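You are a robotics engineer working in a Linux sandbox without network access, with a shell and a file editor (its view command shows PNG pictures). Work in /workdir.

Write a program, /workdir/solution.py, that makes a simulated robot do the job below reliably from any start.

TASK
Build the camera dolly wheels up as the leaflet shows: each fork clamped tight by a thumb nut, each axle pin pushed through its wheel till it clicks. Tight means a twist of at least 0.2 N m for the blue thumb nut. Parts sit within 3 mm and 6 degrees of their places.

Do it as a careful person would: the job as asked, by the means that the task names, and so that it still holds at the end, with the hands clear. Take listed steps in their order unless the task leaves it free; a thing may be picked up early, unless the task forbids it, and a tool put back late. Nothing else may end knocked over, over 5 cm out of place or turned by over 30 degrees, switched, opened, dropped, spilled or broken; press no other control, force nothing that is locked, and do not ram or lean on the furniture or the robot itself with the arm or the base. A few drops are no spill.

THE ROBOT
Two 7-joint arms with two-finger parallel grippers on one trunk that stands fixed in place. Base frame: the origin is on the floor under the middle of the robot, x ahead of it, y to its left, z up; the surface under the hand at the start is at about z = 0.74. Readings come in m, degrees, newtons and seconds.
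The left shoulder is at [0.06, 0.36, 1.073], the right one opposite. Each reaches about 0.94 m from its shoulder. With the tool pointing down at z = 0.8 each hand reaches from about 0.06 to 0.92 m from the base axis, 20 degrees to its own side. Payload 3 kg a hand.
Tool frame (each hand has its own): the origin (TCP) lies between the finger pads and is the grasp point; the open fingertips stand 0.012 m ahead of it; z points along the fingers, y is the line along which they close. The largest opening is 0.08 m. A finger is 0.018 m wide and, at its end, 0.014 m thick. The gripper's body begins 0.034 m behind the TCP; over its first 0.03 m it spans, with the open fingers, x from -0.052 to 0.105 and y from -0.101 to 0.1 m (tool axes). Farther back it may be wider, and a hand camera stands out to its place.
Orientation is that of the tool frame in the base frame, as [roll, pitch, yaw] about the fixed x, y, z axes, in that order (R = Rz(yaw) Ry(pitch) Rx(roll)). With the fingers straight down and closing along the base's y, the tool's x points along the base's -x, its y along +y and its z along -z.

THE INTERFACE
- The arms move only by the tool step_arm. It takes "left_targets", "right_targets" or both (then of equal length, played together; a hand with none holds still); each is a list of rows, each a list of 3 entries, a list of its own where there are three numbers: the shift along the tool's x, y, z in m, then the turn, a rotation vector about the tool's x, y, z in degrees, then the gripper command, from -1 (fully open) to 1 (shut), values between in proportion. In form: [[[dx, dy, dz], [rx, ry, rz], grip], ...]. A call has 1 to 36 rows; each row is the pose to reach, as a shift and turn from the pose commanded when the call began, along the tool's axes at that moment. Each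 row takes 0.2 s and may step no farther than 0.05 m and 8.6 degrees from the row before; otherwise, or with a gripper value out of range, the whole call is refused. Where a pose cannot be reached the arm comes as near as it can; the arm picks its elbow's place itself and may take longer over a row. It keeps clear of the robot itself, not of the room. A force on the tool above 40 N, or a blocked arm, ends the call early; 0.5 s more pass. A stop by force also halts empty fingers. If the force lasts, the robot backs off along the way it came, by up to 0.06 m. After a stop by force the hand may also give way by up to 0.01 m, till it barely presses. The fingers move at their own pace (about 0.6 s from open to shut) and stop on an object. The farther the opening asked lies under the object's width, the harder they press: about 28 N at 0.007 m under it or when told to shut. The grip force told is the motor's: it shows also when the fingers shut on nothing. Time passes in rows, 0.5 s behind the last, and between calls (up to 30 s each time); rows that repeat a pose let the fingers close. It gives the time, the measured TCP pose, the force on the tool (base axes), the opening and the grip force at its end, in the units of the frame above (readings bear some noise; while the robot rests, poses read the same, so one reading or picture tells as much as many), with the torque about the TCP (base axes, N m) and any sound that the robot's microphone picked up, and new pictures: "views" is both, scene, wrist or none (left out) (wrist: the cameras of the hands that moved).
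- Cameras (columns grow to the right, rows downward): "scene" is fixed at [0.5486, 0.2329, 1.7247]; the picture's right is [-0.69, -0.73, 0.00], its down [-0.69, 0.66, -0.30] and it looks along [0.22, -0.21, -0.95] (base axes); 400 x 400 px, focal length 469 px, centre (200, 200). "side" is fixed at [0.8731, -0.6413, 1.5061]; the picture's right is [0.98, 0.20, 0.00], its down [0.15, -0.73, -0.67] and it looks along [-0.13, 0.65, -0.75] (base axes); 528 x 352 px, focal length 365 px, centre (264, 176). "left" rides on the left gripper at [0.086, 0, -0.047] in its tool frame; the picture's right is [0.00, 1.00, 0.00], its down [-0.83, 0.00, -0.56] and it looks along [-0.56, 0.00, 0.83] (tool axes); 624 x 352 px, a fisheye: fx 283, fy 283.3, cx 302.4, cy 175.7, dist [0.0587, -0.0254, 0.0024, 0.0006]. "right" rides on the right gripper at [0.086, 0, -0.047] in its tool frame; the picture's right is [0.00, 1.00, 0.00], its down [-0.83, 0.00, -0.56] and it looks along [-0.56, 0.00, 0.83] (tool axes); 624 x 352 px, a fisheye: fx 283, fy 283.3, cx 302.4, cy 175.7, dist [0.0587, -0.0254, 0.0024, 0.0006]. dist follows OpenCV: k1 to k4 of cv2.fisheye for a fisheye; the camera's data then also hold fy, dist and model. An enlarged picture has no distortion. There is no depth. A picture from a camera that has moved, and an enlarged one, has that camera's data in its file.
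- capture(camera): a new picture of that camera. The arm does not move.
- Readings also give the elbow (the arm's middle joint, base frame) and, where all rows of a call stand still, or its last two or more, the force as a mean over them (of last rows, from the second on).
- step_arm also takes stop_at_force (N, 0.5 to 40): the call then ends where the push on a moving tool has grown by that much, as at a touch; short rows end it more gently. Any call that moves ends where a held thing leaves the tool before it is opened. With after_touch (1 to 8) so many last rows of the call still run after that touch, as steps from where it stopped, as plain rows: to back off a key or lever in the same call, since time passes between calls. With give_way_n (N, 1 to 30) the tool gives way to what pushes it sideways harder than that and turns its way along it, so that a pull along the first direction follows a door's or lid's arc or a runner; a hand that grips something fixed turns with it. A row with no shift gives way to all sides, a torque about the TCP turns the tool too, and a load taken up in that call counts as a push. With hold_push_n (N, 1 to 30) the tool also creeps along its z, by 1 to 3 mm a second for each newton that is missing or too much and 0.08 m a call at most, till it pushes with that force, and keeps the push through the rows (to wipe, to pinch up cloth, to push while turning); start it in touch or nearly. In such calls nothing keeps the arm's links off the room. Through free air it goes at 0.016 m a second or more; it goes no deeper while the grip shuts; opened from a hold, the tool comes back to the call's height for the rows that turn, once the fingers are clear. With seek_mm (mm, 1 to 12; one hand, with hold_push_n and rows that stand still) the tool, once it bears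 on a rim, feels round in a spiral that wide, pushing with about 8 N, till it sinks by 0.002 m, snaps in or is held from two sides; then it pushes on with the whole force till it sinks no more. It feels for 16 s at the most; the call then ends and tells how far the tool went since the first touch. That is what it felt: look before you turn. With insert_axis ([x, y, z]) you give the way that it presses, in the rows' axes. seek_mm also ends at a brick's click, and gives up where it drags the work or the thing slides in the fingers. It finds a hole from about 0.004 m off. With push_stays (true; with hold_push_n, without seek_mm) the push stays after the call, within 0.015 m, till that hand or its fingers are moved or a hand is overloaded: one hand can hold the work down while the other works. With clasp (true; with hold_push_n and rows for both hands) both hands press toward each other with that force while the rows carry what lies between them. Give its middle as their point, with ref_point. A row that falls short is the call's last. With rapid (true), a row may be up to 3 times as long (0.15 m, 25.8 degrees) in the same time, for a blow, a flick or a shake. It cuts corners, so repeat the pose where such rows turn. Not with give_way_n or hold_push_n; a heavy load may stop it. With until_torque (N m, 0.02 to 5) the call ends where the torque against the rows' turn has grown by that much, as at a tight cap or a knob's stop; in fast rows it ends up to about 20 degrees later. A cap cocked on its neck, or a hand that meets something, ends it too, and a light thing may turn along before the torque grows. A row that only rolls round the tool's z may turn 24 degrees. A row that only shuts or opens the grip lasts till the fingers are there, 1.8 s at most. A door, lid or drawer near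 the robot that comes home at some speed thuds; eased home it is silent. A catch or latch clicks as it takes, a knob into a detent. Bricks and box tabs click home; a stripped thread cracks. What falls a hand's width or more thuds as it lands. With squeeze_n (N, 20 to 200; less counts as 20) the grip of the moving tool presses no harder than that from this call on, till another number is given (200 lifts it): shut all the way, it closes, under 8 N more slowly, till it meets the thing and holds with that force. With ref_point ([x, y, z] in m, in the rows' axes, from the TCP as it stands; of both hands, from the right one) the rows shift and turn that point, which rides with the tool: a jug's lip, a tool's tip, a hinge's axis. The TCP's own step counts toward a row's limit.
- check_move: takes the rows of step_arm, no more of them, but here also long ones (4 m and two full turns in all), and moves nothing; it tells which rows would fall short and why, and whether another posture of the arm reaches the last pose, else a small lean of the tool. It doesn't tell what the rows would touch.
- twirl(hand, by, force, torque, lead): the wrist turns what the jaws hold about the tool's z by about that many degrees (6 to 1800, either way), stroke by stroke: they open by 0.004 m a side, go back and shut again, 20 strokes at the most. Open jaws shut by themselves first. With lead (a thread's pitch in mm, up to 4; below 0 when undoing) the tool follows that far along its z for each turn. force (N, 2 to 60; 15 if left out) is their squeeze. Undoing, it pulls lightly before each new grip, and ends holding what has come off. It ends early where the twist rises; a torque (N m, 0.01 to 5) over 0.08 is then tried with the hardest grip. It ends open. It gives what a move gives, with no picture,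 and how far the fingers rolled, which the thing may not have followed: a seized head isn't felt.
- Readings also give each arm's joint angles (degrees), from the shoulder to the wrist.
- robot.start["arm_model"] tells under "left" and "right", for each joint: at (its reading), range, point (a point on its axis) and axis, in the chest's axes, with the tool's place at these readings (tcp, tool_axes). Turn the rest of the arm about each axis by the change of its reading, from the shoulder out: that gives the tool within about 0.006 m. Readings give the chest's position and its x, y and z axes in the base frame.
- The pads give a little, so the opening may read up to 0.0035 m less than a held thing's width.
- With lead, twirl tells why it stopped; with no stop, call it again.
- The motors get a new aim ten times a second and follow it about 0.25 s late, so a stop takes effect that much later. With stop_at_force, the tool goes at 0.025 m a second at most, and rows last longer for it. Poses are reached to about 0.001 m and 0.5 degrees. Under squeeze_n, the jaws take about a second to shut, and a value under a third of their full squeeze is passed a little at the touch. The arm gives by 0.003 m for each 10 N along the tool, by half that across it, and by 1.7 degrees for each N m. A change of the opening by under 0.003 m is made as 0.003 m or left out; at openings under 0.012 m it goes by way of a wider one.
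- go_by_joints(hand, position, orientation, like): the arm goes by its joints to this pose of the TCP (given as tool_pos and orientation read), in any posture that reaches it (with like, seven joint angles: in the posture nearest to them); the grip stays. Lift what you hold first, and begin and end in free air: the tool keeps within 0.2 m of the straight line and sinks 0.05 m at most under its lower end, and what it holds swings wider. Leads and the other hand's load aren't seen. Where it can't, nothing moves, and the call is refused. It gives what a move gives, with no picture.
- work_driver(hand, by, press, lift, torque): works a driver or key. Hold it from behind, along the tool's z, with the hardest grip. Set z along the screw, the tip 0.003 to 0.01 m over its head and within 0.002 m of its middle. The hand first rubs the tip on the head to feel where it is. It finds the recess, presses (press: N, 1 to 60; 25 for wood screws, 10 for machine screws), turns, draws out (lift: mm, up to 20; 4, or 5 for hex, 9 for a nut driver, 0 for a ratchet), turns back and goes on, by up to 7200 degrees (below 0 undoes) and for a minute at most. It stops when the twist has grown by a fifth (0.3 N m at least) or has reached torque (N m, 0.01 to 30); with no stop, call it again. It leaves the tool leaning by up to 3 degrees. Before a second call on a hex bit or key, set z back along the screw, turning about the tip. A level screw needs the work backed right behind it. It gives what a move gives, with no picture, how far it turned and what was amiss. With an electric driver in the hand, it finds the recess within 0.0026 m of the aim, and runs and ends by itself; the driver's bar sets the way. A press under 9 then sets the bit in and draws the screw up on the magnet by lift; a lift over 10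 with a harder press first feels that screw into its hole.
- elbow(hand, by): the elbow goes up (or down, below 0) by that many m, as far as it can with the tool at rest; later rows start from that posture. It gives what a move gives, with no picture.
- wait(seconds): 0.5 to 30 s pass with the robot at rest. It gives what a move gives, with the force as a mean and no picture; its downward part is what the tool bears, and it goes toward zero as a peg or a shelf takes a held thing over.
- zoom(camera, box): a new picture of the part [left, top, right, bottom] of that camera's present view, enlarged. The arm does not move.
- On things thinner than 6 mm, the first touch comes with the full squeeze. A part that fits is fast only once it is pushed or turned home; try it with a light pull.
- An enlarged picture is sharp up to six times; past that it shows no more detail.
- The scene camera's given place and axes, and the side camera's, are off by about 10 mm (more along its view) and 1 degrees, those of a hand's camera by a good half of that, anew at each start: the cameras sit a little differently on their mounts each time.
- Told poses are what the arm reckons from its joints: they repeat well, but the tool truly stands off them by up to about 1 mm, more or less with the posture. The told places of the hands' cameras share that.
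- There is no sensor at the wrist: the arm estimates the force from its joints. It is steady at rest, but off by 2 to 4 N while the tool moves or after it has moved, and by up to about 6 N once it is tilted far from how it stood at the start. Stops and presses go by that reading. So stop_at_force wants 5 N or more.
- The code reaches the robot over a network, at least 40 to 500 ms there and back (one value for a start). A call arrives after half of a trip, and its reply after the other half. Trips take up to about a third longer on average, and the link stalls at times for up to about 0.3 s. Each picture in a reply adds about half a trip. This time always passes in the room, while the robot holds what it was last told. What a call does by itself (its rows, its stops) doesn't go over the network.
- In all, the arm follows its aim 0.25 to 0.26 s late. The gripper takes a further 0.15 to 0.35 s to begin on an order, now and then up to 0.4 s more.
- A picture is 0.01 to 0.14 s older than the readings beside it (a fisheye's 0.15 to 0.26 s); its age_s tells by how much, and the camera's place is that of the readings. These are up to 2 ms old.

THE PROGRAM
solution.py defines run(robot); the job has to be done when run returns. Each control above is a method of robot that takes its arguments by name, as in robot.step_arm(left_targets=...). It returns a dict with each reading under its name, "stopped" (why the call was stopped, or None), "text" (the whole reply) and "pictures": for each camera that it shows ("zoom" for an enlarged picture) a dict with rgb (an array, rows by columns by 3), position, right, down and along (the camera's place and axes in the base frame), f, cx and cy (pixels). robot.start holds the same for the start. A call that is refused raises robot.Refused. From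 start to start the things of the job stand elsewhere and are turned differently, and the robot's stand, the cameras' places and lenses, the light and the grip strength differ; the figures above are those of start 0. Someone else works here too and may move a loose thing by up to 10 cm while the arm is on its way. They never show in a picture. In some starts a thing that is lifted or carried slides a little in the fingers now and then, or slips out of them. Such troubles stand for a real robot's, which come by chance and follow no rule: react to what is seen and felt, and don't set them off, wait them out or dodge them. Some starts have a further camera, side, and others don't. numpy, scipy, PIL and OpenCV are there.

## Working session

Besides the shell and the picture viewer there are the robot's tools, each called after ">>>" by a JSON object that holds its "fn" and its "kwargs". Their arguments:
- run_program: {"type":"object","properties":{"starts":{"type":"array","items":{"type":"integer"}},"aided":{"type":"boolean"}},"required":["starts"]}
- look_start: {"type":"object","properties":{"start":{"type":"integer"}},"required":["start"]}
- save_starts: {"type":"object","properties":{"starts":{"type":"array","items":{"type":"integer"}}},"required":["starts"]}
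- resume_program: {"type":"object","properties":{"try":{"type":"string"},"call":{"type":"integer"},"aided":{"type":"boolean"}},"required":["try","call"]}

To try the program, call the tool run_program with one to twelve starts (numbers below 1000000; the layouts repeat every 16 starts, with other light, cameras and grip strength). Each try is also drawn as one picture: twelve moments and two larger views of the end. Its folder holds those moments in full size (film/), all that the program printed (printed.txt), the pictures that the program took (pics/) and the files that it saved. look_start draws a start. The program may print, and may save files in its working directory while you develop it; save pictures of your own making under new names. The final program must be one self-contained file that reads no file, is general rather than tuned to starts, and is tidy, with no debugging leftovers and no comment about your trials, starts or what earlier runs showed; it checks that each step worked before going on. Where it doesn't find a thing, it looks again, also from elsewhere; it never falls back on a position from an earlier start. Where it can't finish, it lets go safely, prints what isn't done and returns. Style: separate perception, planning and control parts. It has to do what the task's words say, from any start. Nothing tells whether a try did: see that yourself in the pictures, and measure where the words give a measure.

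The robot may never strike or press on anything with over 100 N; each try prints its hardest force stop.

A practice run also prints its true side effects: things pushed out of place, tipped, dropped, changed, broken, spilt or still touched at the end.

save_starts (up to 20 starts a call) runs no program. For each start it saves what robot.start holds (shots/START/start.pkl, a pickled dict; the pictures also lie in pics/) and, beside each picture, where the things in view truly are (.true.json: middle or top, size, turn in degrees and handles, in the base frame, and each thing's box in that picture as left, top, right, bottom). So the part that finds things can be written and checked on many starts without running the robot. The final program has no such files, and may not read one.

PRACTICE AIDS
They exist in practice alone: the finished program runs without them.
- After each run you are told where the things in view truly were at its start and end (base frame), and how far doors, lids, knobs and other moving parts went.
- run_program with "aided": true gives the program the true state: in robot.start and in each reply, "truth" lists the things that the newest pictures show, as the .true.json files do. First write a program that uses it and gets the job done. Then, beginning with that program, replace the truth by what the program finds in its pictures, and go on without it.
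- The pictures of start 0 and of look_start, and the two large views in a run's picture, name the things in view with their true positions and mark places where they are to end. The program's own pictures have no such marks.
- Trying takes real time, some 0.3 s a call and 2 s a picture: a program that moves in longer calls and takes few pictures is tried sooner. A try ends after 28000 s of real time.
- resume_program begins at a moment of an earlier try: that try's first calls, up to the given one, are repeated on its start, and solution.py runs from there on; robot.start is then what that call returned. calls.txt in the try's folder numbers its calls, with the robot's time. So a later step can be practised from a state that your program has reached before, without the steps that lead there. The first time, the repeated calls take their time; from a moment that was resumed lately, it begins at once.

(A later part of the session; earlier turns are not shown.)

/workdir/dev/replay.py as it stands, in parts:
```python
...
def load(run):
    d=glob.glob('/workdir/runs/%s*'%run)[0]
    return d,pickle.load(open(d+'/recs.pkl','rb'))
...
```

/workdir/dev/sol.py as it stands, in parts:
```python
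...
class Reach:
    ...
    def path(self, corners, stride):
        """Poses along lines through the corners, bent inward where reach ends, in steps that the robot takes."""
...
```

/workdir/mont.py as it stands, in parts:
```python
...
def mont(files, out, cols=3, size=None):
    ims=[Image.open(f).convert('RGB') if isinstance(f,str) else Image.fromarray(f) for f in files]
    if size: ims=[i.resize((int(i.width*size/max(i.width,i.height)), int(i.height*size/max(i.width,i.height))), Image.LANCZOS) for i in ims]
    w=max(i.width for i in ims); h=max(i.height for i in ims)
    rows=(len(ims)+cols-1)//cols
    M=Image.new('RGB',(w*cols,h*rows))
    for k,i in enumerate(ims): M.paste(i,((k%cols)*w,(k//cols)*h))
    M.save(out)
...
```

>>> {"fn": "run_program", "kwargs": {"starts": [85,86,87,88,89,90,91,92,93,94,95,96]}}

```text
start 85: the program ran to its end; ended at 1465 s after 673 calls; force stops 0; side effects: none; picture: runs/042_start85/film.png
truly, at the start (base frame, m): dolly deck middle [0.77, -0.005, 0.75], turned -97.0 degrees; wheel fork middle [0.608, 0.018, 0.761], turned 86.0 degrees; dolly wheel middle [0.886, 0.231, 0.771], turned 161.0 degrees; wheel fork middle [0.618, 0.142, 0.761], turned 83.0 degrees; dolly wheel middle [0.869, 0.185, 0.771], turned 161.0 degrees; wheel fork middle [0.62, -0.109, 0.761], turned -89.0 degrees; dolly wheel middle [0.829, -0.205, 0.771], turned -142.0 degrees; wheel fork middle [0.662, -0.229, 0.761], turned -100.0 degrees; dolly wheel middle [0.861, -0.244, 0.771], turned -142.0 degrees; blue thumb nut middle [0.61, 0.235, 0.748], turned -117.0 degrees; axle pin middle [0.775, 0.249, 0.756], turned -171.0 degrees; blue thumb nut middle [0.658, 0.263, 0.748], turned -100.0 degrees; axle pin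 middle [0.815, 0.234, 0.756], turned -171.0 degrees; blue thumb nut middle [0.721, -0.4, 0.748], turned -63.0 degrees; axle pin middle [0.762, -0.296, 0.756], turned -113.0 degrees; blue thumb nut middle [0.672, -0.303, 0.748], turned -91.0 degrees
truly, at the end (base frame, m): dolly deck middle [0.676, -0.033, 0.75], turned -80.0 degrees; wheel fork middle [0.603, 0.034, 0.769], turned -79.0 degrees; dolly wheel middle [0.717, 0.08, 0.78], turned -170.0 degrees; wheel fork middle [0.722, 0.054, 0.769], turned -82.0 degrees; dolly wheel middle [0.598, 0.06, 0.78], turned -169.0 degrees; wheel fork middle [0.63, -0.121, 0.769], turned 99.0 degrees; dolly wheel middle [0.634, -0.146, 0.78], turned 10.0 degrees; wheel fork middle [0.748, -0.1, 0.769], turned 99.0 degrees; dolly wheel middle [0.754, -0.126, 0.78], turned 2.0 degrees; blue thumb nut middle [0.608, 0.006, 0.761], turned -115.0 degrees; axle pin middle [0.597, 0.066, 0.78], turned -170.0 degrees; blue thumb nut middle [0.726, 0.026, 0.761], turned -110.0 degrees; axle pin middle [0.716, 0.086, 0.78], turned 10.0 degrees; blue thumb nut middle [0.625, -0.093, 0.761], turned 112.0 degrees; axle pin middle [0.635, -0.153, 0.78], turned 22.0 degrees; blue thumb nut middle [0.743, -0.073, 0.761], turned 75.0 degrees
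Looking again: a fork slipped from the fingers.
Looking again: a fork slipped from the fingers.
Looking again: a fork is no longer where it was.

start 86: the program ran to its end; ended at 1476 s after 643 calls; force stops 0; side effects: none; picture: runs/042_start86/film.png
truly, at the start (base frame, m): dolly deck middle [0.819, -0.032, 0.75], turned -62.0 degrees; wheel fork middle [0.641, 0.021, 0.761], turned 90.0 degrees; dolly wheel middle [0.855, 0.286, 0.771], turned -166.0 degrees; wheel fork middle [0.596, 0.153, 0.761], turned 89.0 degrees; dolly wheel middle [0.865, 0.237, 0.771], turned -166.0 degrees; wheel fork middle [0.625, -0.088, 0.761], turned -91.0 degrees; dolly wheel middle [0.843, -0.269, 0.771], turned -174.0 degrees; wheel fork middle [0.609, -0.205, 0.761], turned -75.0 degrees; dolly wheel middle [0.849, -0.319, 0.771], turned -174.0 degrees; blue thumb nut middle [0.615, 0.284, 0.748], turned -92.0 degrees; axle pin middle [0.752, 0.241, 0.756], turned -138.0 degrees; blue thumb nut middle [0.685, 0.191, 0.748], turned -87.0 degrees; axle pin middle [0.793, 0.25, 0.756], turned -138.0 degrees; blue thumb nut middle [0.623, -0.307, 0.748], turned -108.0 degrees; axle pin middle [0.737, -0.31, 0.756], turned -145.0 degrees; blue thumb nut middle [0.671, -0.344, 0.748], turned -96.0 degrees
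truly, at the end (base frame, m): dolly deck middle [0.688, -0.015, 0.75], turned -93.0 degrees; wheel fork middle [0.633, 0.067, 0.769], turned -94.0 degrees; dolly wheel middle [0.634, 0.094, 0.78], turned -3.0 degrees; wheel fork middle [0.753, 0.06, 0.769], turned -93.0 degrees; dolly wheel middle [0.754, 0.087, 0.78], turned 177.0 degrees; wheel fork middle [0.624, -0.09, 0.769], turned 86.0 degrees; dolly wheel middle [0.624, -0.116, 0.78], turned -1.0 degrees; wheel fork middle [0.744, -0.096, 0.769], turned 87.0 degrees; dolly wheel middle [0.743, -0.123, 0.78], turned -5.0 degrees; blue thumb nut middle [0.631, 0.038, 0.761], turned -108.0 degrees; axle pin middle [0.634, 0.1, 0.78], turned 146.0 degrees; blue thumb nut middle [0.751, 0.032, 0.761], turned -40.0 degrees; axle pin middle [0.754, 0.093, 0.78], turned 176.0 degrees; blue thumb nut middle [0.746, -0.068, 0.761], turned 45.0 degrees; axle pin middle [0.623, -0.123, 0.78], turned 0.0 degrees; blue thumb nut middle [0.626, -0.061, 0.761], turned 61.0 degrees
Looking again: a fork slipped from the fingers.
Looking again: a wheel slipped from the fingers.

start 87: the program ran to its end; ended at 1455 s after 624 calls; force stops 0; side effects: none; picture: runs/042_start87/film.png
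truly, at the start (base frame, m): dolly deck middle [0.788, -0.024, 0.75], turned -94.0 degrees; wheel fork middle [0.638, 0.032, 0.761], turned 82.0 degrees; dolly wheel middle [0.924, 0.215, 0.771], turned 158.0 degrees; wheel fork middle [0.627, 0.138, 0.761], turned 107.0 degrees; dolly wheel middle [0.904, 0.169, 0.771], turned 158.0 degrees; wheel fork middle [0.645, -0.09, 0.761], turned -100.0 degrees; dolly wheel middle [0.858, -0.251, 0.771], turned 169.0 degrees; wheel fork middle [0.59, -0.212, 0.761], turned -89.0 degrees; dolly wheel middle [0.85, -0.3, 0.771], turned 169.0 degrees; blue thumb nut middle [0.734, 0.16, 0.748], turned -111.0 degrees; axle pin middle [0.814, 0.239, 0.756], turned -174.0 degrees; blue thumb nut middle [0.635, 0.241, 0.748], turned -52.0 degrees; axle pin middle [0.853, 0.222, 0.756], turned -174.0 degrees; blue thumb nut middle [0.666, -0.201, 0.748], turned -102.0 degrees; axle pin middle [0.745, -0.261, 0.756], turned -161.0 degrees; blue thumb nut middle [0.638, -0.287, 0.748], turned -80.0 degrees
truly, at the end (base frame, m): dolly deck middle [0.699, -0.036, 0.75], turned -80.0 degrees; wheel fork middle [0.626, 0.031, 0.769], turned -81.0 degrees; dolly wheel middle [0.74, 0.078, 0.78], turned -169.0 degrees; wheel fork middle [0.745, 0.052, 0.769], turned -81.0 degrees; dolly wheel middle [0.621, 0.058, 0.78], turned -168.0 degrees; wheel fork middle [0.654, -0.123, 0.769], turned 100.0 degrees; dolly wheel middle [0.777, -0.128, 0.78], turned 12.0 degrees; wheel fork middle [0.772, -0.102, 0.769], turned 100.0 degrees; dolly wheel middle [0.659, -0.148, 0.78], turned 11.0 degrees; blue thumb nut middle [0.75, 0.024, 0.761], turned -47.0 degrees; axle pin middle [0.738, 0.084, 0.781], turned -134.0 degrees; blue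 thumb nut middle [0.632, 0.003, 0.761], turned -67.0 degrees; axle pin middle [0.62, 0.063, 0.78], turned 10.0 degrees; blue thumb nut middle [0.767, -0.075, 0.761], turned 6.0 degrees; axle pin middle [0.66, -0.155, 0.78], turned 17.0 degrees; blue thumb nut middle [0.649, -0.095, 0.761], turned 81.0 degrees
Looking again: a nut is no longer where it was.

start 88: the program ran to its end; ended at 1450 s after 666 calls; force stops 0; side effects: none; picture: runs/042_start88/film.png
truly, at the start (base frame, m): dolly deck middle [0.805, 0.005, 0.75], turned -109.0 degrees; wheel fork middle [0.598, 0.026, 0.761], turned 98.0 degrees; dolly wheel middle [0.861, 0.26, 0.771], turned 150.0 degrees; wheel fork middle [0.632, 0.141, 0.761], turned 107.0 degrees; dolly wheel middle [0.835, 0.217, 0.771], turned 150.0 degrees; wheel fork middle [0.62, -0.105, 0.761], turned -80.0 degrees; dolly wheel middle [0.84, -0.258, 0.771], turned 176.0 degrees; wheel fork middle [0.613, -0.212, 0.761], turned -85.0 degrees; dolly wheel middle [0.838, -0.308, 0.771], turned 176.0 degrees; blue thumb nut middle [0.615, 0.249, 0.748], turned -115.0 degrees; axle pin middle [0.756, 0.299, 0.756], turned 178.0 degrees; blue thumb nut middle [0.664, 0.267, 0.748], turned -84.0 degrees; axle pin middle [0.791, 0.277, 0.756], turned 178.0 degrees; blue thumb nut middle [0.622, -0.296, 0.748], turned -99.0 degrees; axle pin middle [0.729, -0.28, 0.756], turned -154.0 degrees; blue thumb nut middle [0.755, -0.196, 0.748], turned -93.0 degrees
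truly, at the end (base frame, m): dolly deck middle [0.703, -0.048, 0.75], turned -86.0 degrees; wheel fork middle [0.638, 0.026, 0.769], turned -85.0 degrees; dolly wheel middle [0.756, 0.06, 0.78], turned 4.0 degrees; wheel fork middle [0.758, 0.034, 0.769], turned -87.0 degrees; dolly wheel middle [0.637, 0.053, 0.78], turned 2.0 degrees; wheel fork middle [0.648, -0.13, 0.769], turned 93.0 degrees; dolly wheel middle [0.77, -0.149, 0.78], turned 1.0 degrees; wheel fork middle [0.768, -0.122, 0.769], turned 93.0 degrees; dolly wheel middle [0.651, -0.156, 0.78], turned 5.0 degrees; blue thumb nut middle [0.64, -0.002, 0.761], turned -126.0 degrees; axle pin middle [0.637, 0.059, 0.78], turned 133.0 degrees; blue thumb nut middle [0.76, 0.006, 0.761], turned 92.0 degrees; axle pin middle [0.755, 0.067, 0.78], turned 10.0 degrees; blue thumb nut middle [0.646, -0.102, 0.761], turned 63.0 degrees; axle pin middle [0.651, -0.163, 0.78], turned 6.0 degrees; blue thumb nut middle [0.766, -0.094, 0.761], turned 131.0 degrees

start 89: the program ran to its end; ended at 2040 s after 887 calls; force stops 0; side effects: none; picture: runs/042_start89/film.png
truly, at the start (base frame, m): dolly deck middle [0.792, 0.001, 0.75], turned -73.0 degrees; wheel fork middle [0.624, 0.044, 0.761], turned 91.0 degrees; dolly wheel middle [0.85, 0.281, 0.771], turned -178.0 degrees; wheel fork middle [0.593, 0.165, 0.761], turned 97.0 degrees; dolly wheel middle [0.851, 0.231, 0.771], turned -178.0 degrees; wheel fork middle [0.591, -0.103, 0.761], turned -86.0 degrees; dolly wheel middle [0.858, -0.273, 0.771], turned 147.0 degrees; wheel fork middle [0.666, -0.229, 0.761], turned -90.0 degrees; dolly wheel middle [0.832, -0.316, 0.771], turned 147.0 degrees; blue thumb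 nut middle [0.591, 0.261, 0.748], turned -87.0 degrees; axle pin middle [0.74, 0.258, 0.756], turned -150.0 degrees; blue thumb nut middle [0.679, 0.295, 0.748], turned -85.0 degrees; axle pin middle [0.782, 0.258, 0.756], turned -150.0 degrees; blue thumb nut middle [0.664, -0.353, 0.748], turned -65.0 degrees; axle pin middle [0.75, -0.24, 0.756], turned 177.0 degrees; blue thumb nut middle [0.59, -0.266, 0.748], turned -82.0 degrees
truly, at the end (base frame, m): dolly deck middle [0.69, -0.027, 0.75], turned -102.0 degrees; wheel fork middle [0.648, 0.063, 0.769], turned -102.0 degrees; dolly wheel middle [0.653, 0.088, 0.78], turned -12.0 degrees; wheel fork middle [0.765, 0.037, 0.769], turned -103.0 degrees; dolly wheel middle [0.77, 0.063, 0.78], turned 169.0 degrees; wheel fork middle [0.615, -0.09, 0.769], turned 76.0 degrees; dolly wheel middle [0.727, -0.142, 0.78], turned -15.0 degrees; wheel fork middle [0.733, -0.116, 0.769], turned 80.0 degrees; dolly wheel middle [0.61, -0.116, 0.78], turned -11.0 degrees; blue thumb nut middle [0.738, -0.088, 0.761], turned 0.0 degrees; axle pin middle [0.654, 0.095, 0.78], turned 20.0 degrees; blue thumb nut middle [0.642, 0.035, 0.761], turned -126.0 degrees; axle pin middle [0.771, 0.07, 0.78], turned 162.0 degrees; blue thumb nut middle [0.759, 0.01, 0.761], turned -85.0 degrees; axle pin middle [0.608, -0.122, 0.78], turned -14.0 degrees; blue thumb nut middle [0.621, -0.063, 0.761], turned 48.0 degrees
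Looking again: a fork is no longer where it was.
Looking again: a nut slipped from the fingers.
Looking again: a nut slipped from the fingers.
Looking again: no nut is seen at the far right site.
Looking again: a nut is no longer where it was.

start 90: the program ran to its end; ended at 1453 s after 656 calls; force stops 0; side effects: none; picture: runs/042_start90/film.png
truly, at the start (base frame, m): dolly deck middle [0.785, -0.067, 0.75], turned -86.0 degrees; wheel fork middle [0.692, 0.14, 0.761], turned 93.0 degrees; dolly wheel middle [0.913, 0.19, 0.771], turned 167.0 degrees; wheel fork middle [0.599, 0.146, 0.761], turned 105.0 degrees; dolly wheel middle [0.9, 0.141, 0.771], turned 167.0 degrees; wheel fork middle [0.625, -0.093, 0.761], turned -79.0 degrees; dolly wheel middle [0.86, -0.306, 0.771], turned 168.0 degrees; wheel fork middle [0.612, -0.228, 0.761], turned -83.0 degrees; dolly wheel middle [0.85, -0.355, 0.771], turned 168.0 degrees; blue thumb nut middle [0.717, 0.229, 0.748], turned -69.0 degrees; axle pin middle [0.801, 0.196, 0.756], turned -166.0 degrees; blue thumb nut middle [0.796, 0.317, 0.748], turned -57.0 degrees; axle pin middle [0.841, 0.186, 0.756], turned -166.0 degrees; blue thumb nut middle [0.639, -0.366, 0.748], turned -102.0 degrees; axle pin middle [0.746, -0.312, 0.756], turned -163.0 degrees; blue thumb nut middle [0.658, -0.309, 0.748], turned -110.0 degrees
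truly, at the end (base frame, m): dolly deck middle [0.694, -0.06, 0.75], turned -73.0 degrees; wheel fork middle [0.729, 0.032, 0.769], turned -74.0 degrees; dolly wheel middle [0.72, 0.057, 0.78], turned -162.0 degrees; wheel fork middle [0.775, -0.117, 0.769], turned 106.0 degrees; dolly wheel middle [0.606, 0.022, 0.78], turned -163.0 degrees; wheel fork middle [0.614, -0.003, 0.769], turned -72.0 degrees; dolly wheel middle [0.783, -0.142, 0.78], turned 19.0 degrees; wheel fork middle [0.659, -0.153, 0.769], turned 105.0 degrees; dolly wheel middle [0.667, -0.178, 0.78], turned 17.0 degrees; blue thumb nut middle [0.737, 0.005, 0.761], turned -70.0 degrees; axle pin middle [0.604, 0.029, 0.78], turned 139.0 degrees; blue thumb nut middle [0.622, -0.03, 0.761], turned -56.0 degrees; axle pin middle [0.718, 0.063, 0.781], turned 12.0 degrees; blue thumb nut middle [0.651, -0.126, 0.761], turned 85.0 degrees; axle pin middle [0.669, -0.184, 0.78], turned -167.0 degrees; blue thumb nut middle [0.766, -0.091, 0.761], turned 13.0 degrees
Looking again: a fork is no longer where it was.
Looking again: a fork slipped from the fingers.

start 91: the program ran to its end; ended at 1878 s after 770 calls; force stops 0; side effects: none; picture: runs/042_start91/film.png
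truly, at the start (base frame, m): dolly deck middle [0.759, -0.032, 0.75], turned -92.0 degrees; wheel fork middle [0.604, 0.02, 0.761], turned 90.0 degrees; dolly wheel middle [0.916, 0.285, 0.771], turned -177.0 degrees; wheel fork middle [0.622, 0.144, 0.761], turned 80.0 degrees; dolly wheel middle [0.917, 0.235, 0.771], turned -177.0 degrees; wheel fork middle [0.604, -0.104, 0.761], turned -85.0 degrees; dolly wheel middle [0.855, -0.217, 0.771], turned -166.0 degrees; wheel fork middle [0.627, -0.222, 0.761], turned -90.0 degrees; dolly wheel middle [0.868, -0.266, 0.771], turned -166.0 degrees; blue thumb nut middle [0.62, 0.259, 0.748], turned -84.0 degrees; axle pin middle [0.806, 0.259, 0.756], turned -149.0 degrees; blue thumb nut middle [0.691, 0.266, 0.748], turned -111.0 degrees; axle pin middle [0.848, 0.261, 0.756], turned -149.0 degrees; blue thumb nut middle [0.621, -0.326, 0.748], turned -63.0 degrees; axle pin middle [0.756, -0.273, 0.756], turned -137.0 degrees; blue thumb nut middle [0.747, -0.374, 0.748], turned -120.0 degrees
truly, at the end (base frame, m): dolly deck middle [0.703, -0.028, 0.75], turned -91.0 degrees; wheel fork middle [0.643, 0.05, 0.769], turned -91.0 degrees; dolly wheel middle [0.642, 0.077, 0.78], turned -179.0 degrees; wheel fork middle [0.764, 0.049, 0.769], turned -89.0 degrees; dolly wheel middle [0.764, 0.076, 0.78], turned 178.0 degrees; wheel fork middle [0.642, -0.106, 0.769], turned 88.0 degrees; dolly wheel middle [0.762, -0.134, 0.78], turned -1.0 degrees; wheel fork middle [0.762, -0.108, 0.769], turned 92.0 degrees; dolly wheel middle [0.643, -0.133, 0.78], turned -177.0 degrees; blue thumb nut middle [0.643, 0.022, 0.761], turned -90.0 degrees; axle pin middle [0.642, 0.083, 0.78], turned 180.0 degrees;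 blue thumb nut middle [0.763, 0.021, 0.761], turned 57.0 degrees; axle pin middle [0.765, 0.082, 0.781], turned -150.0 degrees; blue thumb nut middle [0.642, -0.078, 0.761], turned 86.0 degrees; axle pin middle [0.643, -0.139, 0.78], turned -2.0 degrees; blue thumb nut middle [0.762, -0.079, 0.761], turned 58.0 degrees
Looking again: a fork is no longer where it was.

start 92: the program ran to its end; ended at 1299 s after 655 calls; force stops 0; side effects: none; picture: runs/042_start92/film.png
truly, at the start (base frame, m): dolly deck middle [0.812, -0.065, 0.75], turned -75.0 degrees; wheel fork middle [0.615, 0.027, 0.761], turned 98.0 degrees; dolly wheel middle [0.851, 0.295, 0.771], turned -174.0 degrees; wheel fork middle [0.617, 0.138, 0.761], turned 87.0 degrees; dolly wheel middle [0.855, 0.245, 0.771], turned -174.0 degrees; wheel fork middle [0.653, -0.09, 0.761], turned -100.0 degrees; dolly wheel middle [0.876, -0.276, 0.771], turned -165.0 degrees; wheel fork middle [0.629, -0.196, 0.761], turned -90.0 degrees; dolly wheel middle [0.889, -0.324, 0.771], turned -165.0 degrees; blue thumb nut middle [0.607, 0.284, 0.748], turned -106.0 degrees; axle pin middle [0.743, 0.263, 0.756], turned -146.0 degrees; blue thumb nut middle [0.701, 0.169, 0.748], turned -83.0 degrees; axle pin middle [0.785, 0.267, 0.756], turned -146.0 degrees; blue thumb nut middle [0.653, -0.366, 0.748], turned -80.0 degrees; axle pin middle [0.778, -0.333, 0.756], turned -136.0 degrees; blue thumb nut middle [0.635, -0.303, 0.748], turned -66.0 degrees
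truly, at the end (base frame, m): dolly deck middle [0.674, 0.02, 0.75], turned -83.0 degrees; wheel fork middle [0.605, 0.09, 0.769], turned -84.0 degrees; dolly wheel middle [0.601, 0.116, 0.78], turned 9.0 degrees; wheel fork middle [0.724, 0.105, 0.769], turned -83.0 degrees; dolly wheel middle [0.721, 0.131, 0.78], turned 9.0 degrees; wheel fork middle [0.625, -0.065, 0.769], turned 97.0 degrees; dolly wheel middle [0.629, -0.091, 0.78], turned -172.0 degrees; wheel fork middle [0.744, -0.05, 0.769], turned 98.0 degrees; dolly wheel middle [0.747, -0.076, 0.78], turned -14.0 degrees; blue thumb nut middle [0.609, 0.062, 0.761], turned -109.0 degrees; axle pin middle [0.599, 0.122, 0.78], turned 13.0 degrees; blue thumb nut middle [0.728, 0.077, 0.761], turned -15.0 degrees; axle pin middle [0.72, 0.138, 0.78], turned 6.0 degrees; blue thumb nut middle [0.621, -0.037, 0.761], turned 90.0 degrees; axle pin middle [0.63, -0.098, 0.78], turned 14.0 degrees; blue thumb nut middle [0.74, -0.022, 0.761], turned 101.0 degrees

start 93: the program ran to its end; ended at 1429 s after 630 calls; force stops 0; side effects: none; picture: runs/042_start93/film.png
truly, at the start (base frame, m): dolly deck middle [0.763, -0.013, 0.75], turned -90.0 degrees; wheel fork middle [0.609, 0.011, 0.761], turned 99.0 degrees; dolly wheel middle [0.911, 0.25, 0.771], turned -163.0 degrees; wheel fork middle [0.619, 0.122, 0.761], turned 69.0 degrees; dolly wheel middle [0.925, 0.202, 0.771], turned -163.0 degrees; wheel fork middle [0.618, -0.104, 0.761], turned -84.0 degrees; dolly wheel middle [0.861, -0.254, 0.771], turned -172.0 degrees; wheel fork middle [0.631, -0.208, 0.761], turned -79.0 degrees; dolly wheel middle [0.869, -0.304, 0.771], turned -172.0 degrees; blue thumb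 nut middle [0.711, 0.311, 0.748], turned -87.0 degrees; axle pin middle [0.811, 0.199, 0.756], turned -135.0 degrees; blue thumb nut middle [0.704, 0.157, 0.748], turned -94.0 degrees; axle pin middle [0.852, 0.21, 0.756], turned -135.0 degrees; blue thumb nut middle [0.697, -0.395, 0.748], turned -93.0 degrees; axle pin middle [0.757, -0.299, 0.756], turned -143.0 degrees; blue thumb nut middle [0.634, -0.301, 0.748], turned -71.0 degrees
truly, at the end (base frame, m): dolly deck middle [0.704, -0.037, 0.75], turned -87.0 degrees; wheel fork middle [0.64, 0.038, 0.769], turned -88.0 degrees; dolly wheel middle [0.758, 0.069, 0.78], turned -176.0 degrees; wheel fork middle [0.76, 0.043, 0.769], turned -88.0 degrees; dolly wheel middle [0.638, 0.064, 0.78], turned 4.0 degrees; wheel fork middle [0.648, -0.118, 0.769], turned 93.0 degrees; dolly wheel middle [0.65, -0.145, 0.78], turned 4.0 degrees; wheel fork middle [0.767, -0.113, 0.769], turned 94.0 degrees; dolly wheel middle [0.768, -0.139, 0.78], turned 0.0 degrees; blue thumb nut middle [0.642, 0.01, 0.761], turned -100.0 degrees; axle pin middle [0.637, 0.071, 0.78], turned 14.0 degrees; blue thumb nut middle [0.761, 0.015, 0.761], turned 137.0 degrees; axle pin middle [0.758, 0.076, 0.78], turned 4.0 degrees; blue thumb nut middle [0.646, -0.09, 0.761], turned 56.0 degrees; axle pin middle [0.65, -0.151, 0.78], turned -177.0 degrees; blue thumb nut middle [0.766, -0.085, 0.761], turned 80.0 degrees
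Looking again: a nut is no longer where it was.

start 94: the program ran to its end; ended at 1329 s after 661 calls; force stops 0; side effects: none; picture: runs/042_start94/film.png
truly, at the start (base frame, m): dolly deck middle [0.795, -0.013, 0.75], turned -106.0 degrees; wheel fork middle [0.608, 0.018, 0.761], turned 72.0 degrees; dolly wheel middle [0.852, 0.257, 0.771], turned -164.0 degrees; wheel fork middle [0.627, 0.155, 0.761], turned 78.0 degrees; dolly wheel middle [0.865, 0.208, 0.771], turned -164.0 degrees; wheel fork middle [0.593, -0.089, 0.761], turned -99.0 degrees; dolly wheel middle [0.859, -0.268, 0.771], turned 172.0 degrees; wheel fork middle [0.628, -0.193, 0.761], turned -88.0 degrees; dolly wheel middle [0.853, -0.318, 0.771], turned 172.0 degrees; blue thumb nut middle [0.601, 0.271, 0.748], turned -124.0 degrees; axle pin middle [0.751, 0.208, 0.756], turned -137.0 degrees; blue thumb nut middle [0.657, 0.265, 0.748], turned -77.0 degrees; axle pin middle [0.792, 0.219, 0.756], turned -137.0 degrees; blue thumb nut middle [0.653, -0.367, 0.748], turned -115.0 degrees; axle pin middle [0.746, -0.282, 0.756], turned -159.0 degrees; blue thumb nut middle [0.651, -0.31, 0.748], turned -117.0 degrees
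truly, at the end (base frame, m): dolly deck middle [0.696, -0.011, 0.75], turned -87.0 degrees; wheel fork middle [0.632, 0.063, 0.769], turned -87.0 degrees; dolly wheel middle [0.63, 0.09, 0.78], turned 5.0 degrees; wheel fork middle [0.752, 0.07, 0.769], turned -85.0 degrees; dolly wheel middle [0.751, 0.097, 0.78], turned -178.0 degrees; wheel fork middle [0.641, -0.092, 0.769], turned 95.0 degrees; dolly wheel middle [0.762, -0.112, 0.78], turned 3.0 degrees; wheel fork middle [0.761, -0.086, 0.769], turned 94.0 degrees; dolly wheel middle [0.642, -0.118, 0.78], turned 3.0 degrees; blue thumb nut middle [0.634, 0.035, 0.761], turned -127.0 degrees; axle pin middle [0.629, 0.096, 0.78], turned -173.0 degrees; blue thumb nut middle [0.754, 0.042, 0.761], turned -82.0 degrees; axle pin middle [0.751, 0.103, 0.781], turned -16.0 degrees; blue thumb nut middle [0.759, -0.058, 0.761], turned 43.0 degrees; axle pin middle [0.762, -0.119, 0.78], turned -178.0 degrees; blue thumb nut middle [0.639, -0.065, 0.761], turned 16.0 degrees

start 95: the program ran to its end; ended at 1449 s after 603 calls; force stops 0; side effects: none; picture: runs/042_start95/film.png
truly, at the start (base frame, m): dolly deck middle [0.774, -0.006, 0.75], turned -82.0 degrees; wheel fork middle [0.628, 0.014, 0.761], turned 88.0 degrees; dolly wheel middle [0.892, 0.295, 0.771], turned -165.0 degrees; wheel fork middle [0.63, 0.168, 0.761], turned 92.0 degrees; dolly wheel middle [0.904, 0.246, 0.771], turned -165.0 degrees; wheel fork middle [0.614, -0.086, 0.761], turned -93.0 degrees; dolly wheel middle [0.852, -0.24, 0.771], turned -161.0 degrees; wheel fork middle [0.631, -0.228, 0.761], turned -71.0 degrees; dolly wheel middle [0.869, -0.287, 0.771], turned -161.0 degrees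; blue thumb nut middle [0.62, 0.294, 0.748], turned -82.0 degrees; axle pin middle [0.79, 0.247, 0.756], turned -137.0 degrees; blue thumb nut middle [0.72, 0.193, 0.748], turned -111.0 degrees; axle pin middle [0.831, 0.257, 0.756], turned -137.0 degrees; blue thumb nut middle [0.631, -0.368, 0.748], turned -70.0 degrees; axle pin middle [0.758, -0.304, 0.756], turned -132.0 degrees; blue thumb nut middle [0.663, -0.309, 0.748], turned -54.0 degrees
truly, at the end (base frame, m): dolly deck middle [0.684, -0.014, 0.75], turned -107.0 degrees; wheel fork middle [0.648, 0.078, 0.769], turned -107.0 degrees; dolly wheel middle [0.655, 0.103, 0.78], turned 165.0 degrees; wheel fork middle [0.764, 0.044, 0.769], turned -106.0 degrees; dolly wheel middle [0.771, 0.069, 0.78], turned 164.0 degrees; wheel fork middle [0.605, -0.072, 0.769], turned 75.0 degrees; dolly wheel middle [0.597, -0.099, 0.78], turned -16.0 degrees; wheel fork middle [0.72, -0.106, 0.769], turned 74.0 degrees; dolly wheel middle [0.712, -0.133, 0.78], turned -17.0 degrees; blue thumb nut middle [0.641, 0.051, 0.761], turned -118.0 degrees; axle pin middle [0.657, 0.11, 0.78], turned -3.0 degrees; blue thumb nut middle [0.756, 0.016, 0.761], turned 112.0 degrees; axle pin middle [0.772, 0.075, 0.781], turned -23.0 degrees; blue thumb nut middle [0.612, -0.045, 0.761], turned 74.0 degrees; axle pin middle [0.595, -0.104, 0.78], turned 2.0 degrees; blue thumb nut middle [0.727, -0.079, 0.761], turned 48.0 degrees
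Looking again: a nut is no longer where it was.

start 96: the program ran to its end; ended at 1663 s after 807 calls; force stops 0; side effects: none; picture: runs/042_start96/film.png
truly, at the start (base frame, m): dolly deck middle [0.801, -0.048, 0.75], turned -111.0 degrees; wheel fork middle [0.615, 0.03, 0.761], turned 96.0 degrees; dolly wheel middle [0.864, 0.289, 0.771], turned -153.0 degrees; wheel fork middle [0.62, 0.159, 0.761], turned 80.0 degrees; dolly wheel middle [0.886, 0.244, 0.771], turned -153.0 degrees; wheel fork middle [0.605, -0.089, 0.761], turned -111.0 degrees; dolly wheel middle [0.858, -0.281, 0.771], turned -153.0 degrees; wheel fork middle [0.624, -0.21, 0.761], turned -105.0 degrees; dolly wheel middle [0.881, -0.325, 0.771], turned -153.0 degrees; blue thumb nut middle [0.699, 0.16, 0.748], turned -117.0 degrees; axle pin middle [0.775, 0.221, 0.756], turned -125.0 degrees; blue thumb nut middle [0.687, 0.239, 0.748], turned -118.0 degrees; axle pin middle [0.813, 0.24, 0.756], turned -125.0 degrees; blue thumb nut middle [0.653, -0.375, 0.748], turned -97.0 degrees; axle pin middle [0.774, -0.358, 0.756], turned -124.0 degrees; blue thumb nut middle [0.666, -0.293, 0.748], turned -106.0 degrees
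truly, at the end (base frame, m): dolly deck middle [0.681, -0.038, 0.75], turned -97.0 degrees; wheel fork middle [0.632, 0.048, 0.769], turned -98.0 degrees; dolly wheel middle [0.634, 0.074, 0.78], turned -7.0 degrees; wheel fork middle [0.751, 0.033, 0.769], turned -99.0 degrees; dolly wheel middle [0.753, 0.059, 0.78], turned 174.0 degrees; wheel fork middle [0.612, -0.107, 0.769], turned 82.0 degrees; dolly wheel middle [0.61, -0.133, 0.78], turned -6.0 degrees; wheel fork middle [0.731, -0.123, 0.769], turned 84.0 degrees; dolly wheel middle [0.728, -0.149, 0.78], turned 174.0 degrees; blue thumb nut middle [0.747, 0.004, 0.761], turned -106.0 degrees; axle pin middle [0.635, 0.081, 0.78], turned 169.0 degrees; blue thumb nut middle [0.628, 0.02, 0.761], turned -130.0 degrees; axle pin middle [0.754, 0.065, 0.78], turned -5.0 degrees; blue thumb nut middle [0.615, -0.08, 0.761], turned 55.0 degrees; axle pin middle [0.609, -0.14, 0.78], turned -5.0 degrees; blue thumb nut middle [0.734, -0.095, 0.761], turned 44.0 degrees
```

```bash
cd /workdir && ls runs/042_start85 runs/042_start85/film && ls runs/042_start85/pics | tail -5 && for s in 85 86 87 88 89 90 91 92 93 94 95 96; do echo $s $(grep -c -i "click\|snap" runs/042_start$s/calls.txt) $(wc -l < runs/042_start$s/printed.txt); done; tail -5 runs/042_start85/calls.txt; cat mont.py
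```

```text
runs/042_start85:
calls.txt
film
film.png
pics
printed.txt
solution.py

runs/042_start85/film:
00_0s.png
01_43s.png
02_121s.png
03_155s.png
04_268s.png
05_372s.png
06_500s.png
07_617s.png
08_763s.png
09_944s.png
10_1228s.png
11_1465s.png
703_zoom.png
708_zoom.json
708_zoom.png
717_zoom.json
717_zoom.png
85 0 3
86 0 2
87 0 1
88 0 0
89 0 5
90 0 2
91 0 1
92 0 0
93 0 1
94 0 0
95 0 1
96 0 0
669 1456.3 s step_arm
670 1457.3 s step_arm
671 1457.4 s zoom
672 1463.3 s step_arm
673 1465.3 s step_arm
import sys
from PIL import Image
def mont(files, out, cols=3, size=None):
    ims=[Image.open(f).convert('RGB') if isinstance(f,str) else Image.fromarray(f) for f in files]
    if size: ims=[i.resize((int(i.width*size/max(i.width,i.height)), int(i.height*size/max(i.width,i.height))), Image.LANCZOS) for i in ims]
    w=max(i.width for i in ims); h=max(i.height for i in ims)
    rows=(len(ims)+cols-1)//cols
    M=Image.new('RGB',(w*cols,h*rows))
    for k,i in enumerate(ims): M.paste(i,((k%cols)*w,(k//cols)*h))
    M.save(out)
if __name__=='__main__':
    mont(sys.argv[4:], sys.argv[1], int(sys.argv[2]), int(sys.argv[3]) or None)
```

View /workdir/runs/042_start89/film.png

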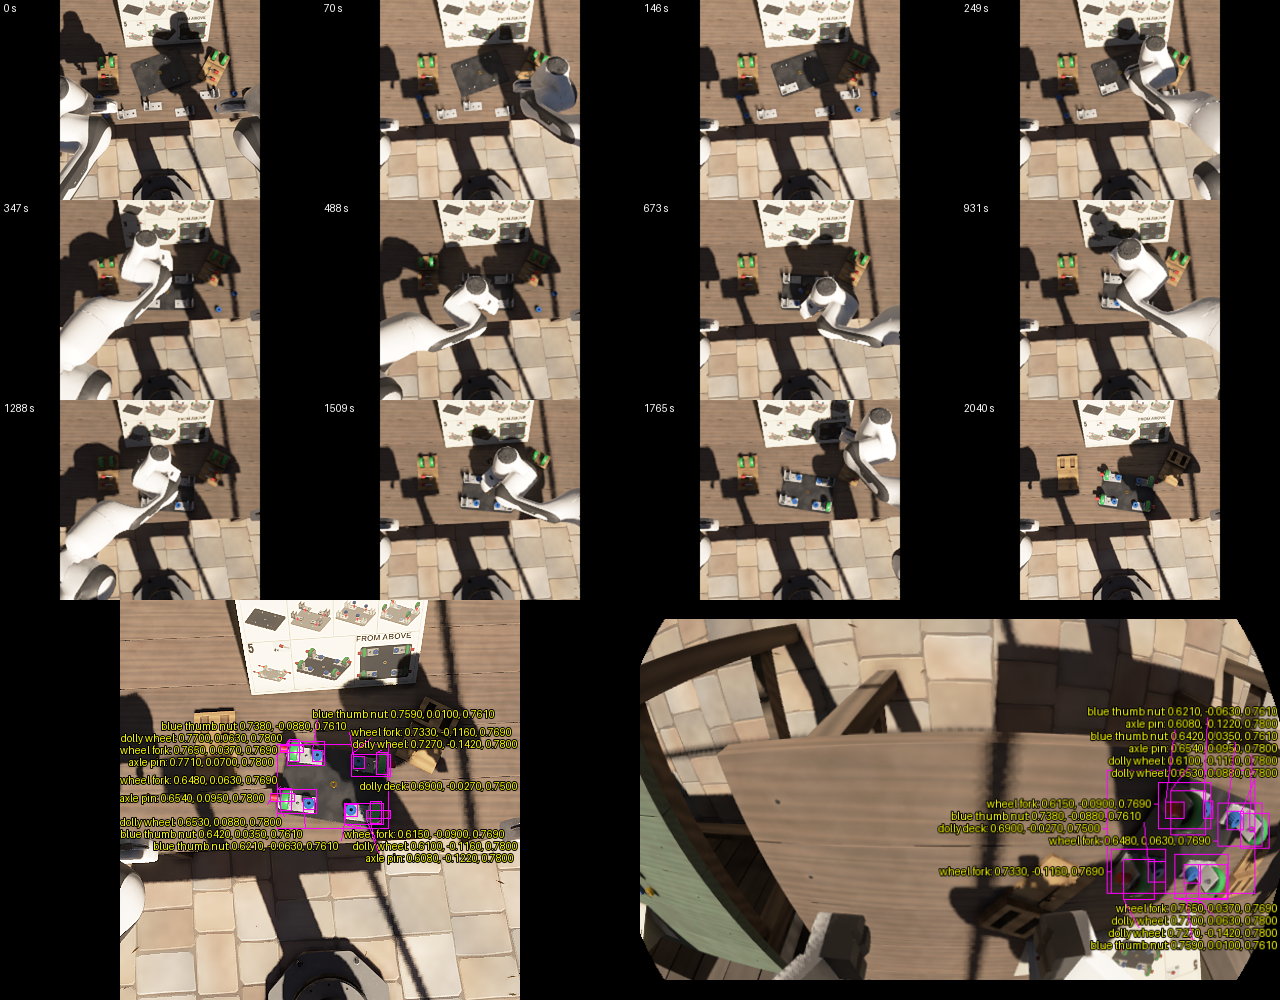

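```bash
cd /workdir && cat > dev/t_lastpin.py <<'E'
import sys, glob, json, numpy as np
from PIL import Image, ImageDraw
sys.path.insert(0,'/workdir')
from mont import mont
def go(run, miss, out):
    ims=[]
    for s,(x,y) in miss.items():
        p=np.array([x,y,0.78]); best=None
        for f in sorted(glob.glob(f'runs/{run}_start{s}/pics/*_zoom.json'), key=lambda f:int(f.split('/')[-1].split('_')[0])):
            c=json.load(open(f)); c=c.get('camera',c)
            d=p-np.array(c['position']); z=d@np.array(c['along'])
            off=np.linalg.norm(d-z*np.array(c['along']))
            if 0<z<0.2 and off<0.035: best=f
        im=Image.open(best.replace('.json','.png')).convert('RGB').resize((400,400))
        a=np.asarray(im).astype(float); a=255*(a/max(np.percentile(a,99),1)).clip(0,1)**0.8
        im=Image.fromarray(a.astype(np.uint8)); ImageDraw.Draw(im).text((5,5),f'{s} {best.split("/")[-1]}',fill=(255,255,0))
        ims.append(np.asarray(im))
    mont(ims,out,4)
if __name__=='__main__':
    go('042',{85:(0.754,-0.126),86:(0.743,-0.123),87:(0.777,-0.128),88:(0.77,-0.149),89:(0.727,-0.142),90:(0.783,-0.142),91:(0.762,-0.134),92:(0.747,-0.076),93:(0.768,-0.139),94:(0.642,-0.118),95:(0.712,-0.133),96:(0.728,-0.149)},'/tmp/lastpin.png')
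E
python3 dev/t_lastpin.py
```

```text
(no output)
```

View /tmp/lastpin.png

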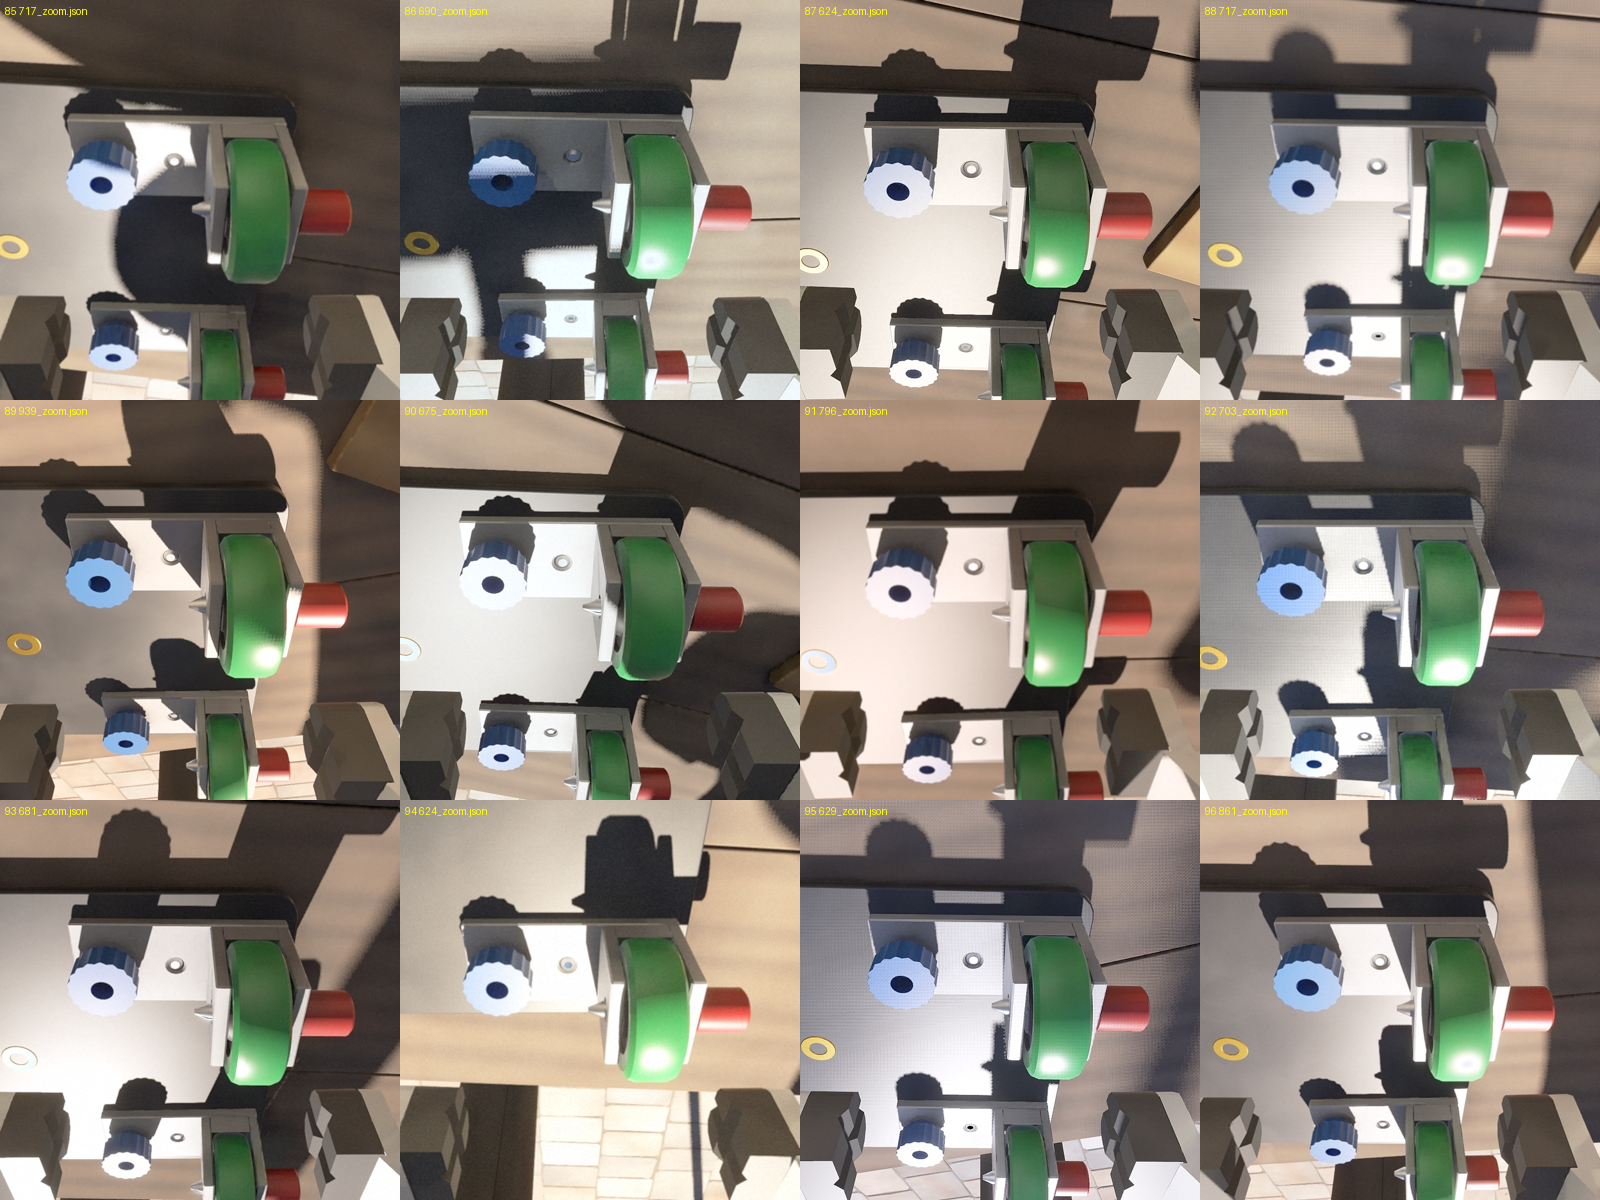

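```bash
cd /workdir && for s in 79 77; do echo == $s; grep -n "until_torque" runs/041_start$s/log.txt | cut -c1-250 | head -14; done; for d in runs/041_start*; do echo $d $(grep -c until_torque $d/log.txt) $(grep until_torque $d/log.txt | grep -o "w2[0-9.]*/[0-9]*" | cut -d/ -f2 | sort | uniq -c | tr '\n' ' '); done; ls dev | head -80
```

```text
== 79
317: 414.6 #186     l 10 rapid=True until_torque=0.2 [626.   11.1 774.3] hd36/0 F [-0.2  0.6  2. ] Tz 0.23 w24.7/25 j7 57.8 stopped in row 2 (left hand): the torque grew by the amount asked; the commanded pose is now the measured one stops so far: 1,
322: 419.2 #190     l 10 rapid=True until_torque=0.2 [625.1  10.5 774.5] hd54/0 F [-2.7 -3.4  1.6] Tz 0.06 w25.2/25 j7 74.5 stopped in row 2 (left hand): the torque grew by the amount asked; the commanded pose is now the measured one stops so far: 1,
438: 598.1 #279     l 10 rapid=True until_torque=0.2 [744.8  -6.5 774.2] hd38/0 F [-1.3 -2.1  0.3] Tz 0.02 w24.7/25 j7 61.3 stopped in row 2 (left hand): the torque grew by the amount asked; the commanded pose is now the measured one stops so far: 1,
443: 602.8 #283     l 10 rapid=True until_torque=0.2 [744.9  -6.5 774.3] hd54/0 F [-2.2 -2.3  1.2] Tz 0.14 w24.7/25 j7 76.5 stopped in row 2 (left hand): the torque grew by the amount asked; the commanded pose is now the measured one stops so far: 1,
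556: 777.0 #370     r 9 rapid=True until_torque=0.2 [611.7 -85.4 773.5] hd167/1 F [ 1.1 -0.4 -0.1] Tz -0.1 w25.2/26 j7 -125.5 stopped in row 2 (right hand): the torque grew by the amount asked; the commanded pose is now the measured one stops so far:
561: 782.0 #374     r 10 rapid=True until_torque=0.2 [611.4 -86.  773.5] hd-144/0 F [ 0.1  1.6 -0.1] Tz -0.14 w25.2/25 j7 -166.9 stopped in row 2 (right hand): the torque grew by the amount asked; the commanded pose is now the measured one stops so f
674: 955.6 #461     r 9 rapid=True until_torque=0.2 [ 730.6 -105.1  773.8] hd144/0 F [-1.1  1.1  1.6] Tz 0.0 w25.0/25 j7 -110.9 stopped in row 3 (right hand): the torque grew by the amount asked; the commanded pose is now the measured one stops so fa
679: 961.4 #465     r 11 rapid=True until_torque=0.2 [ 731.  -105.3  773.6] hd174/0 F [ 0.7  0.1 -0.4] Tz 0.01 w25.2/25 j7 -137.8 stopped in row 3 (right hand): the torque grew by the amount asked; the commanded pose is now the measured one stops so 
684: 966.4 #469     r 11 rapid=True until_torque=0.2 [ 730.8 -105.3  773.2] hd-156/0 F [ 0.7  1.4 -1.2] Tz 0.0 w24.7/25 j7 -165.9 stopped in row 2 (right hand): the torque grew by the amount asked; the commanded pose is now the measured one stops so 
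689: 971.2 #473     r 11 rapid=True until_torque=0.2 [ 730.2 -105.5  772.7] hd-136/0 F [ 0.3 -0.5 -0.1] Tz 0.02 w25.3/25 j7 -184.1 stopped in row 2 (right hand): the torque grew by the amount asked; the commanded pose is now the measured one stops so
== 77
304: 403.0 #176     l 10 rapid=True until_torque=0.2 [631.7 -21.6 773.7] hd38/0 F [-2.7  1.1  1. ] Tz -0.12 w25.0/38 j7 72.3 stopped in row 2 (left hand): the torque grew by the amount asked; the commanded pose is now the measured one 
309: 407.8 #180     l 11 rapid=True until_torque=0.2 [631.9 -21.7 773.7] hd62/0 F [-1.8 -0.5  0.1] Tz -0.1 w24.6/37 j7 92.1 stopped in row 2 (left hand): the torque grew by the amount asked; the commanded pose is now the measured one 
404: 555.0 #252     l 10 rapid=True until_torque=0.2 [749.3  11.3 775. ] hd45/0 F [ 0.7 -2.8 -0.9] Tz -0.21 w24.4/38 j7 66.6 stopped in row 2 (left hand): the torque grew by the amount asked; the commanded pose is now the measured one 
409: 559.8 #256     l 11 rapid=True until_torque=0.2 [749.7  11.  775.2] hd71/0 F [-1.4 -0.7 -0.9] Tz 0.05 w24.6/38 j7 90.8 stopped in row 2 (left hand): the torque grew by the amount asked; the commanded pose is now the measured one 
506: 708.4 #330     r 9 rapid=True until_torque=0.2 [ 652.2 -112.4  772.7] hd-175/0 F [-1.5  0.1 -0.6] Tz -0.18 w24.4/38 j7 -141.7 stopped in row 2 (right hand): the torque grew by the amount asked; the commanded pose is now the measured one 
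511: 713.5 #334     r 11 rapid=True until_torque=0.2 [ 652.4 -112.6  773. ] hd-137/0 F [-0.6 -0.9 -2.5] Tz 0.16 w24.8/38 j7 -175.4 stopped in row 2 (right hand): the torque grew by the amount asked; the commanded pose is now the measured one 
788:1292.0 #518     r 10 rapid=True until_torque=0.2 [763.3 -89.9 774. ] hd-171/0 F [-1.8 -1.  -1.6] Tz 0.13 w24.6/38 j7 -151.0 stopped in row 3 (right hand): the torque grew by the amount asked; the commanded pose is now the measured one stops so fa
793:1296.5 #522     r 10 rapid=True until_torque=0.2 [763.7 -89.7 774.1] hd-156/0 F [ 1.6 -1.3 -1.7] Tz -0.1 w24.8/38 j7 -165.9 stopped in row 2 (right hand): the torque grew by the amount asked; the commanded pose is now the measured one stops so fa
runs/041_start65 8 3 44 3 45 2 46
runs/041_start73 17 1 22 15 23 1 24
runs/041_start75 8 8 38
runs/041_start76 9 1 36 8 37
runs/041_start77 8 1 37 7 38
runs/041_start78 8 1 39 7 40
runs/041_start79 10 9 25 1 26
runs/041_start80 10 9 25 1 26
runs/041_start81 9 7 36 2 37
runs/041_start82 9 2 39 7 40
runs/041_start83 8 7 33 1 34
runs/041_start84 8 1 43 7 44
M0.pkl
__pycache__
dims.py
dry.py
e1.py
e2.py
e3.py
exp1.py
exp10.py
exp2.py
exp3.py
exp4.py
exp5.py
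exp6.py
exp7.py
exp8.py
exp9.py
fit0.py
fitfork.py
fitfork2.py
forkcams.pkl
harness.py
lib0.py
meas.py
miss_65_nut.png
miss_65_pin.png
miss_74_nut.png
p1.py
p2.py
p3.py
p4.py
pv.py
rec.py
replay.py
showlog.py
sol.py
sol_040.py
sol_042.py
sol_safe_036.py
sol_v2_1720.py
sub.py
t1.py
t2.py
t3.py
t4.py
t5.py
t6.py
t7.py
t_cal.py
t_col.py
t_col2.py
t_deck.py
t_deck2.py
t_doubt.py
t_far.py
t_hang.py
t_held.py
t_held2.py
t_hole.py
t_lastpin.py
t_lay.py
t_miss.py
t_miss2.py
t_np.py
t_nut.py
t_pd.py
t_pd2.py
t_pic.py
t_pin.py
t_pin2.py
t_recal.py
t_refind.py
t_rel.py
t_ring.py
t_ring2.py
t_smoke.py
t_surv.py
t_syn.py
t_syn2.py
t_syn3.py
```

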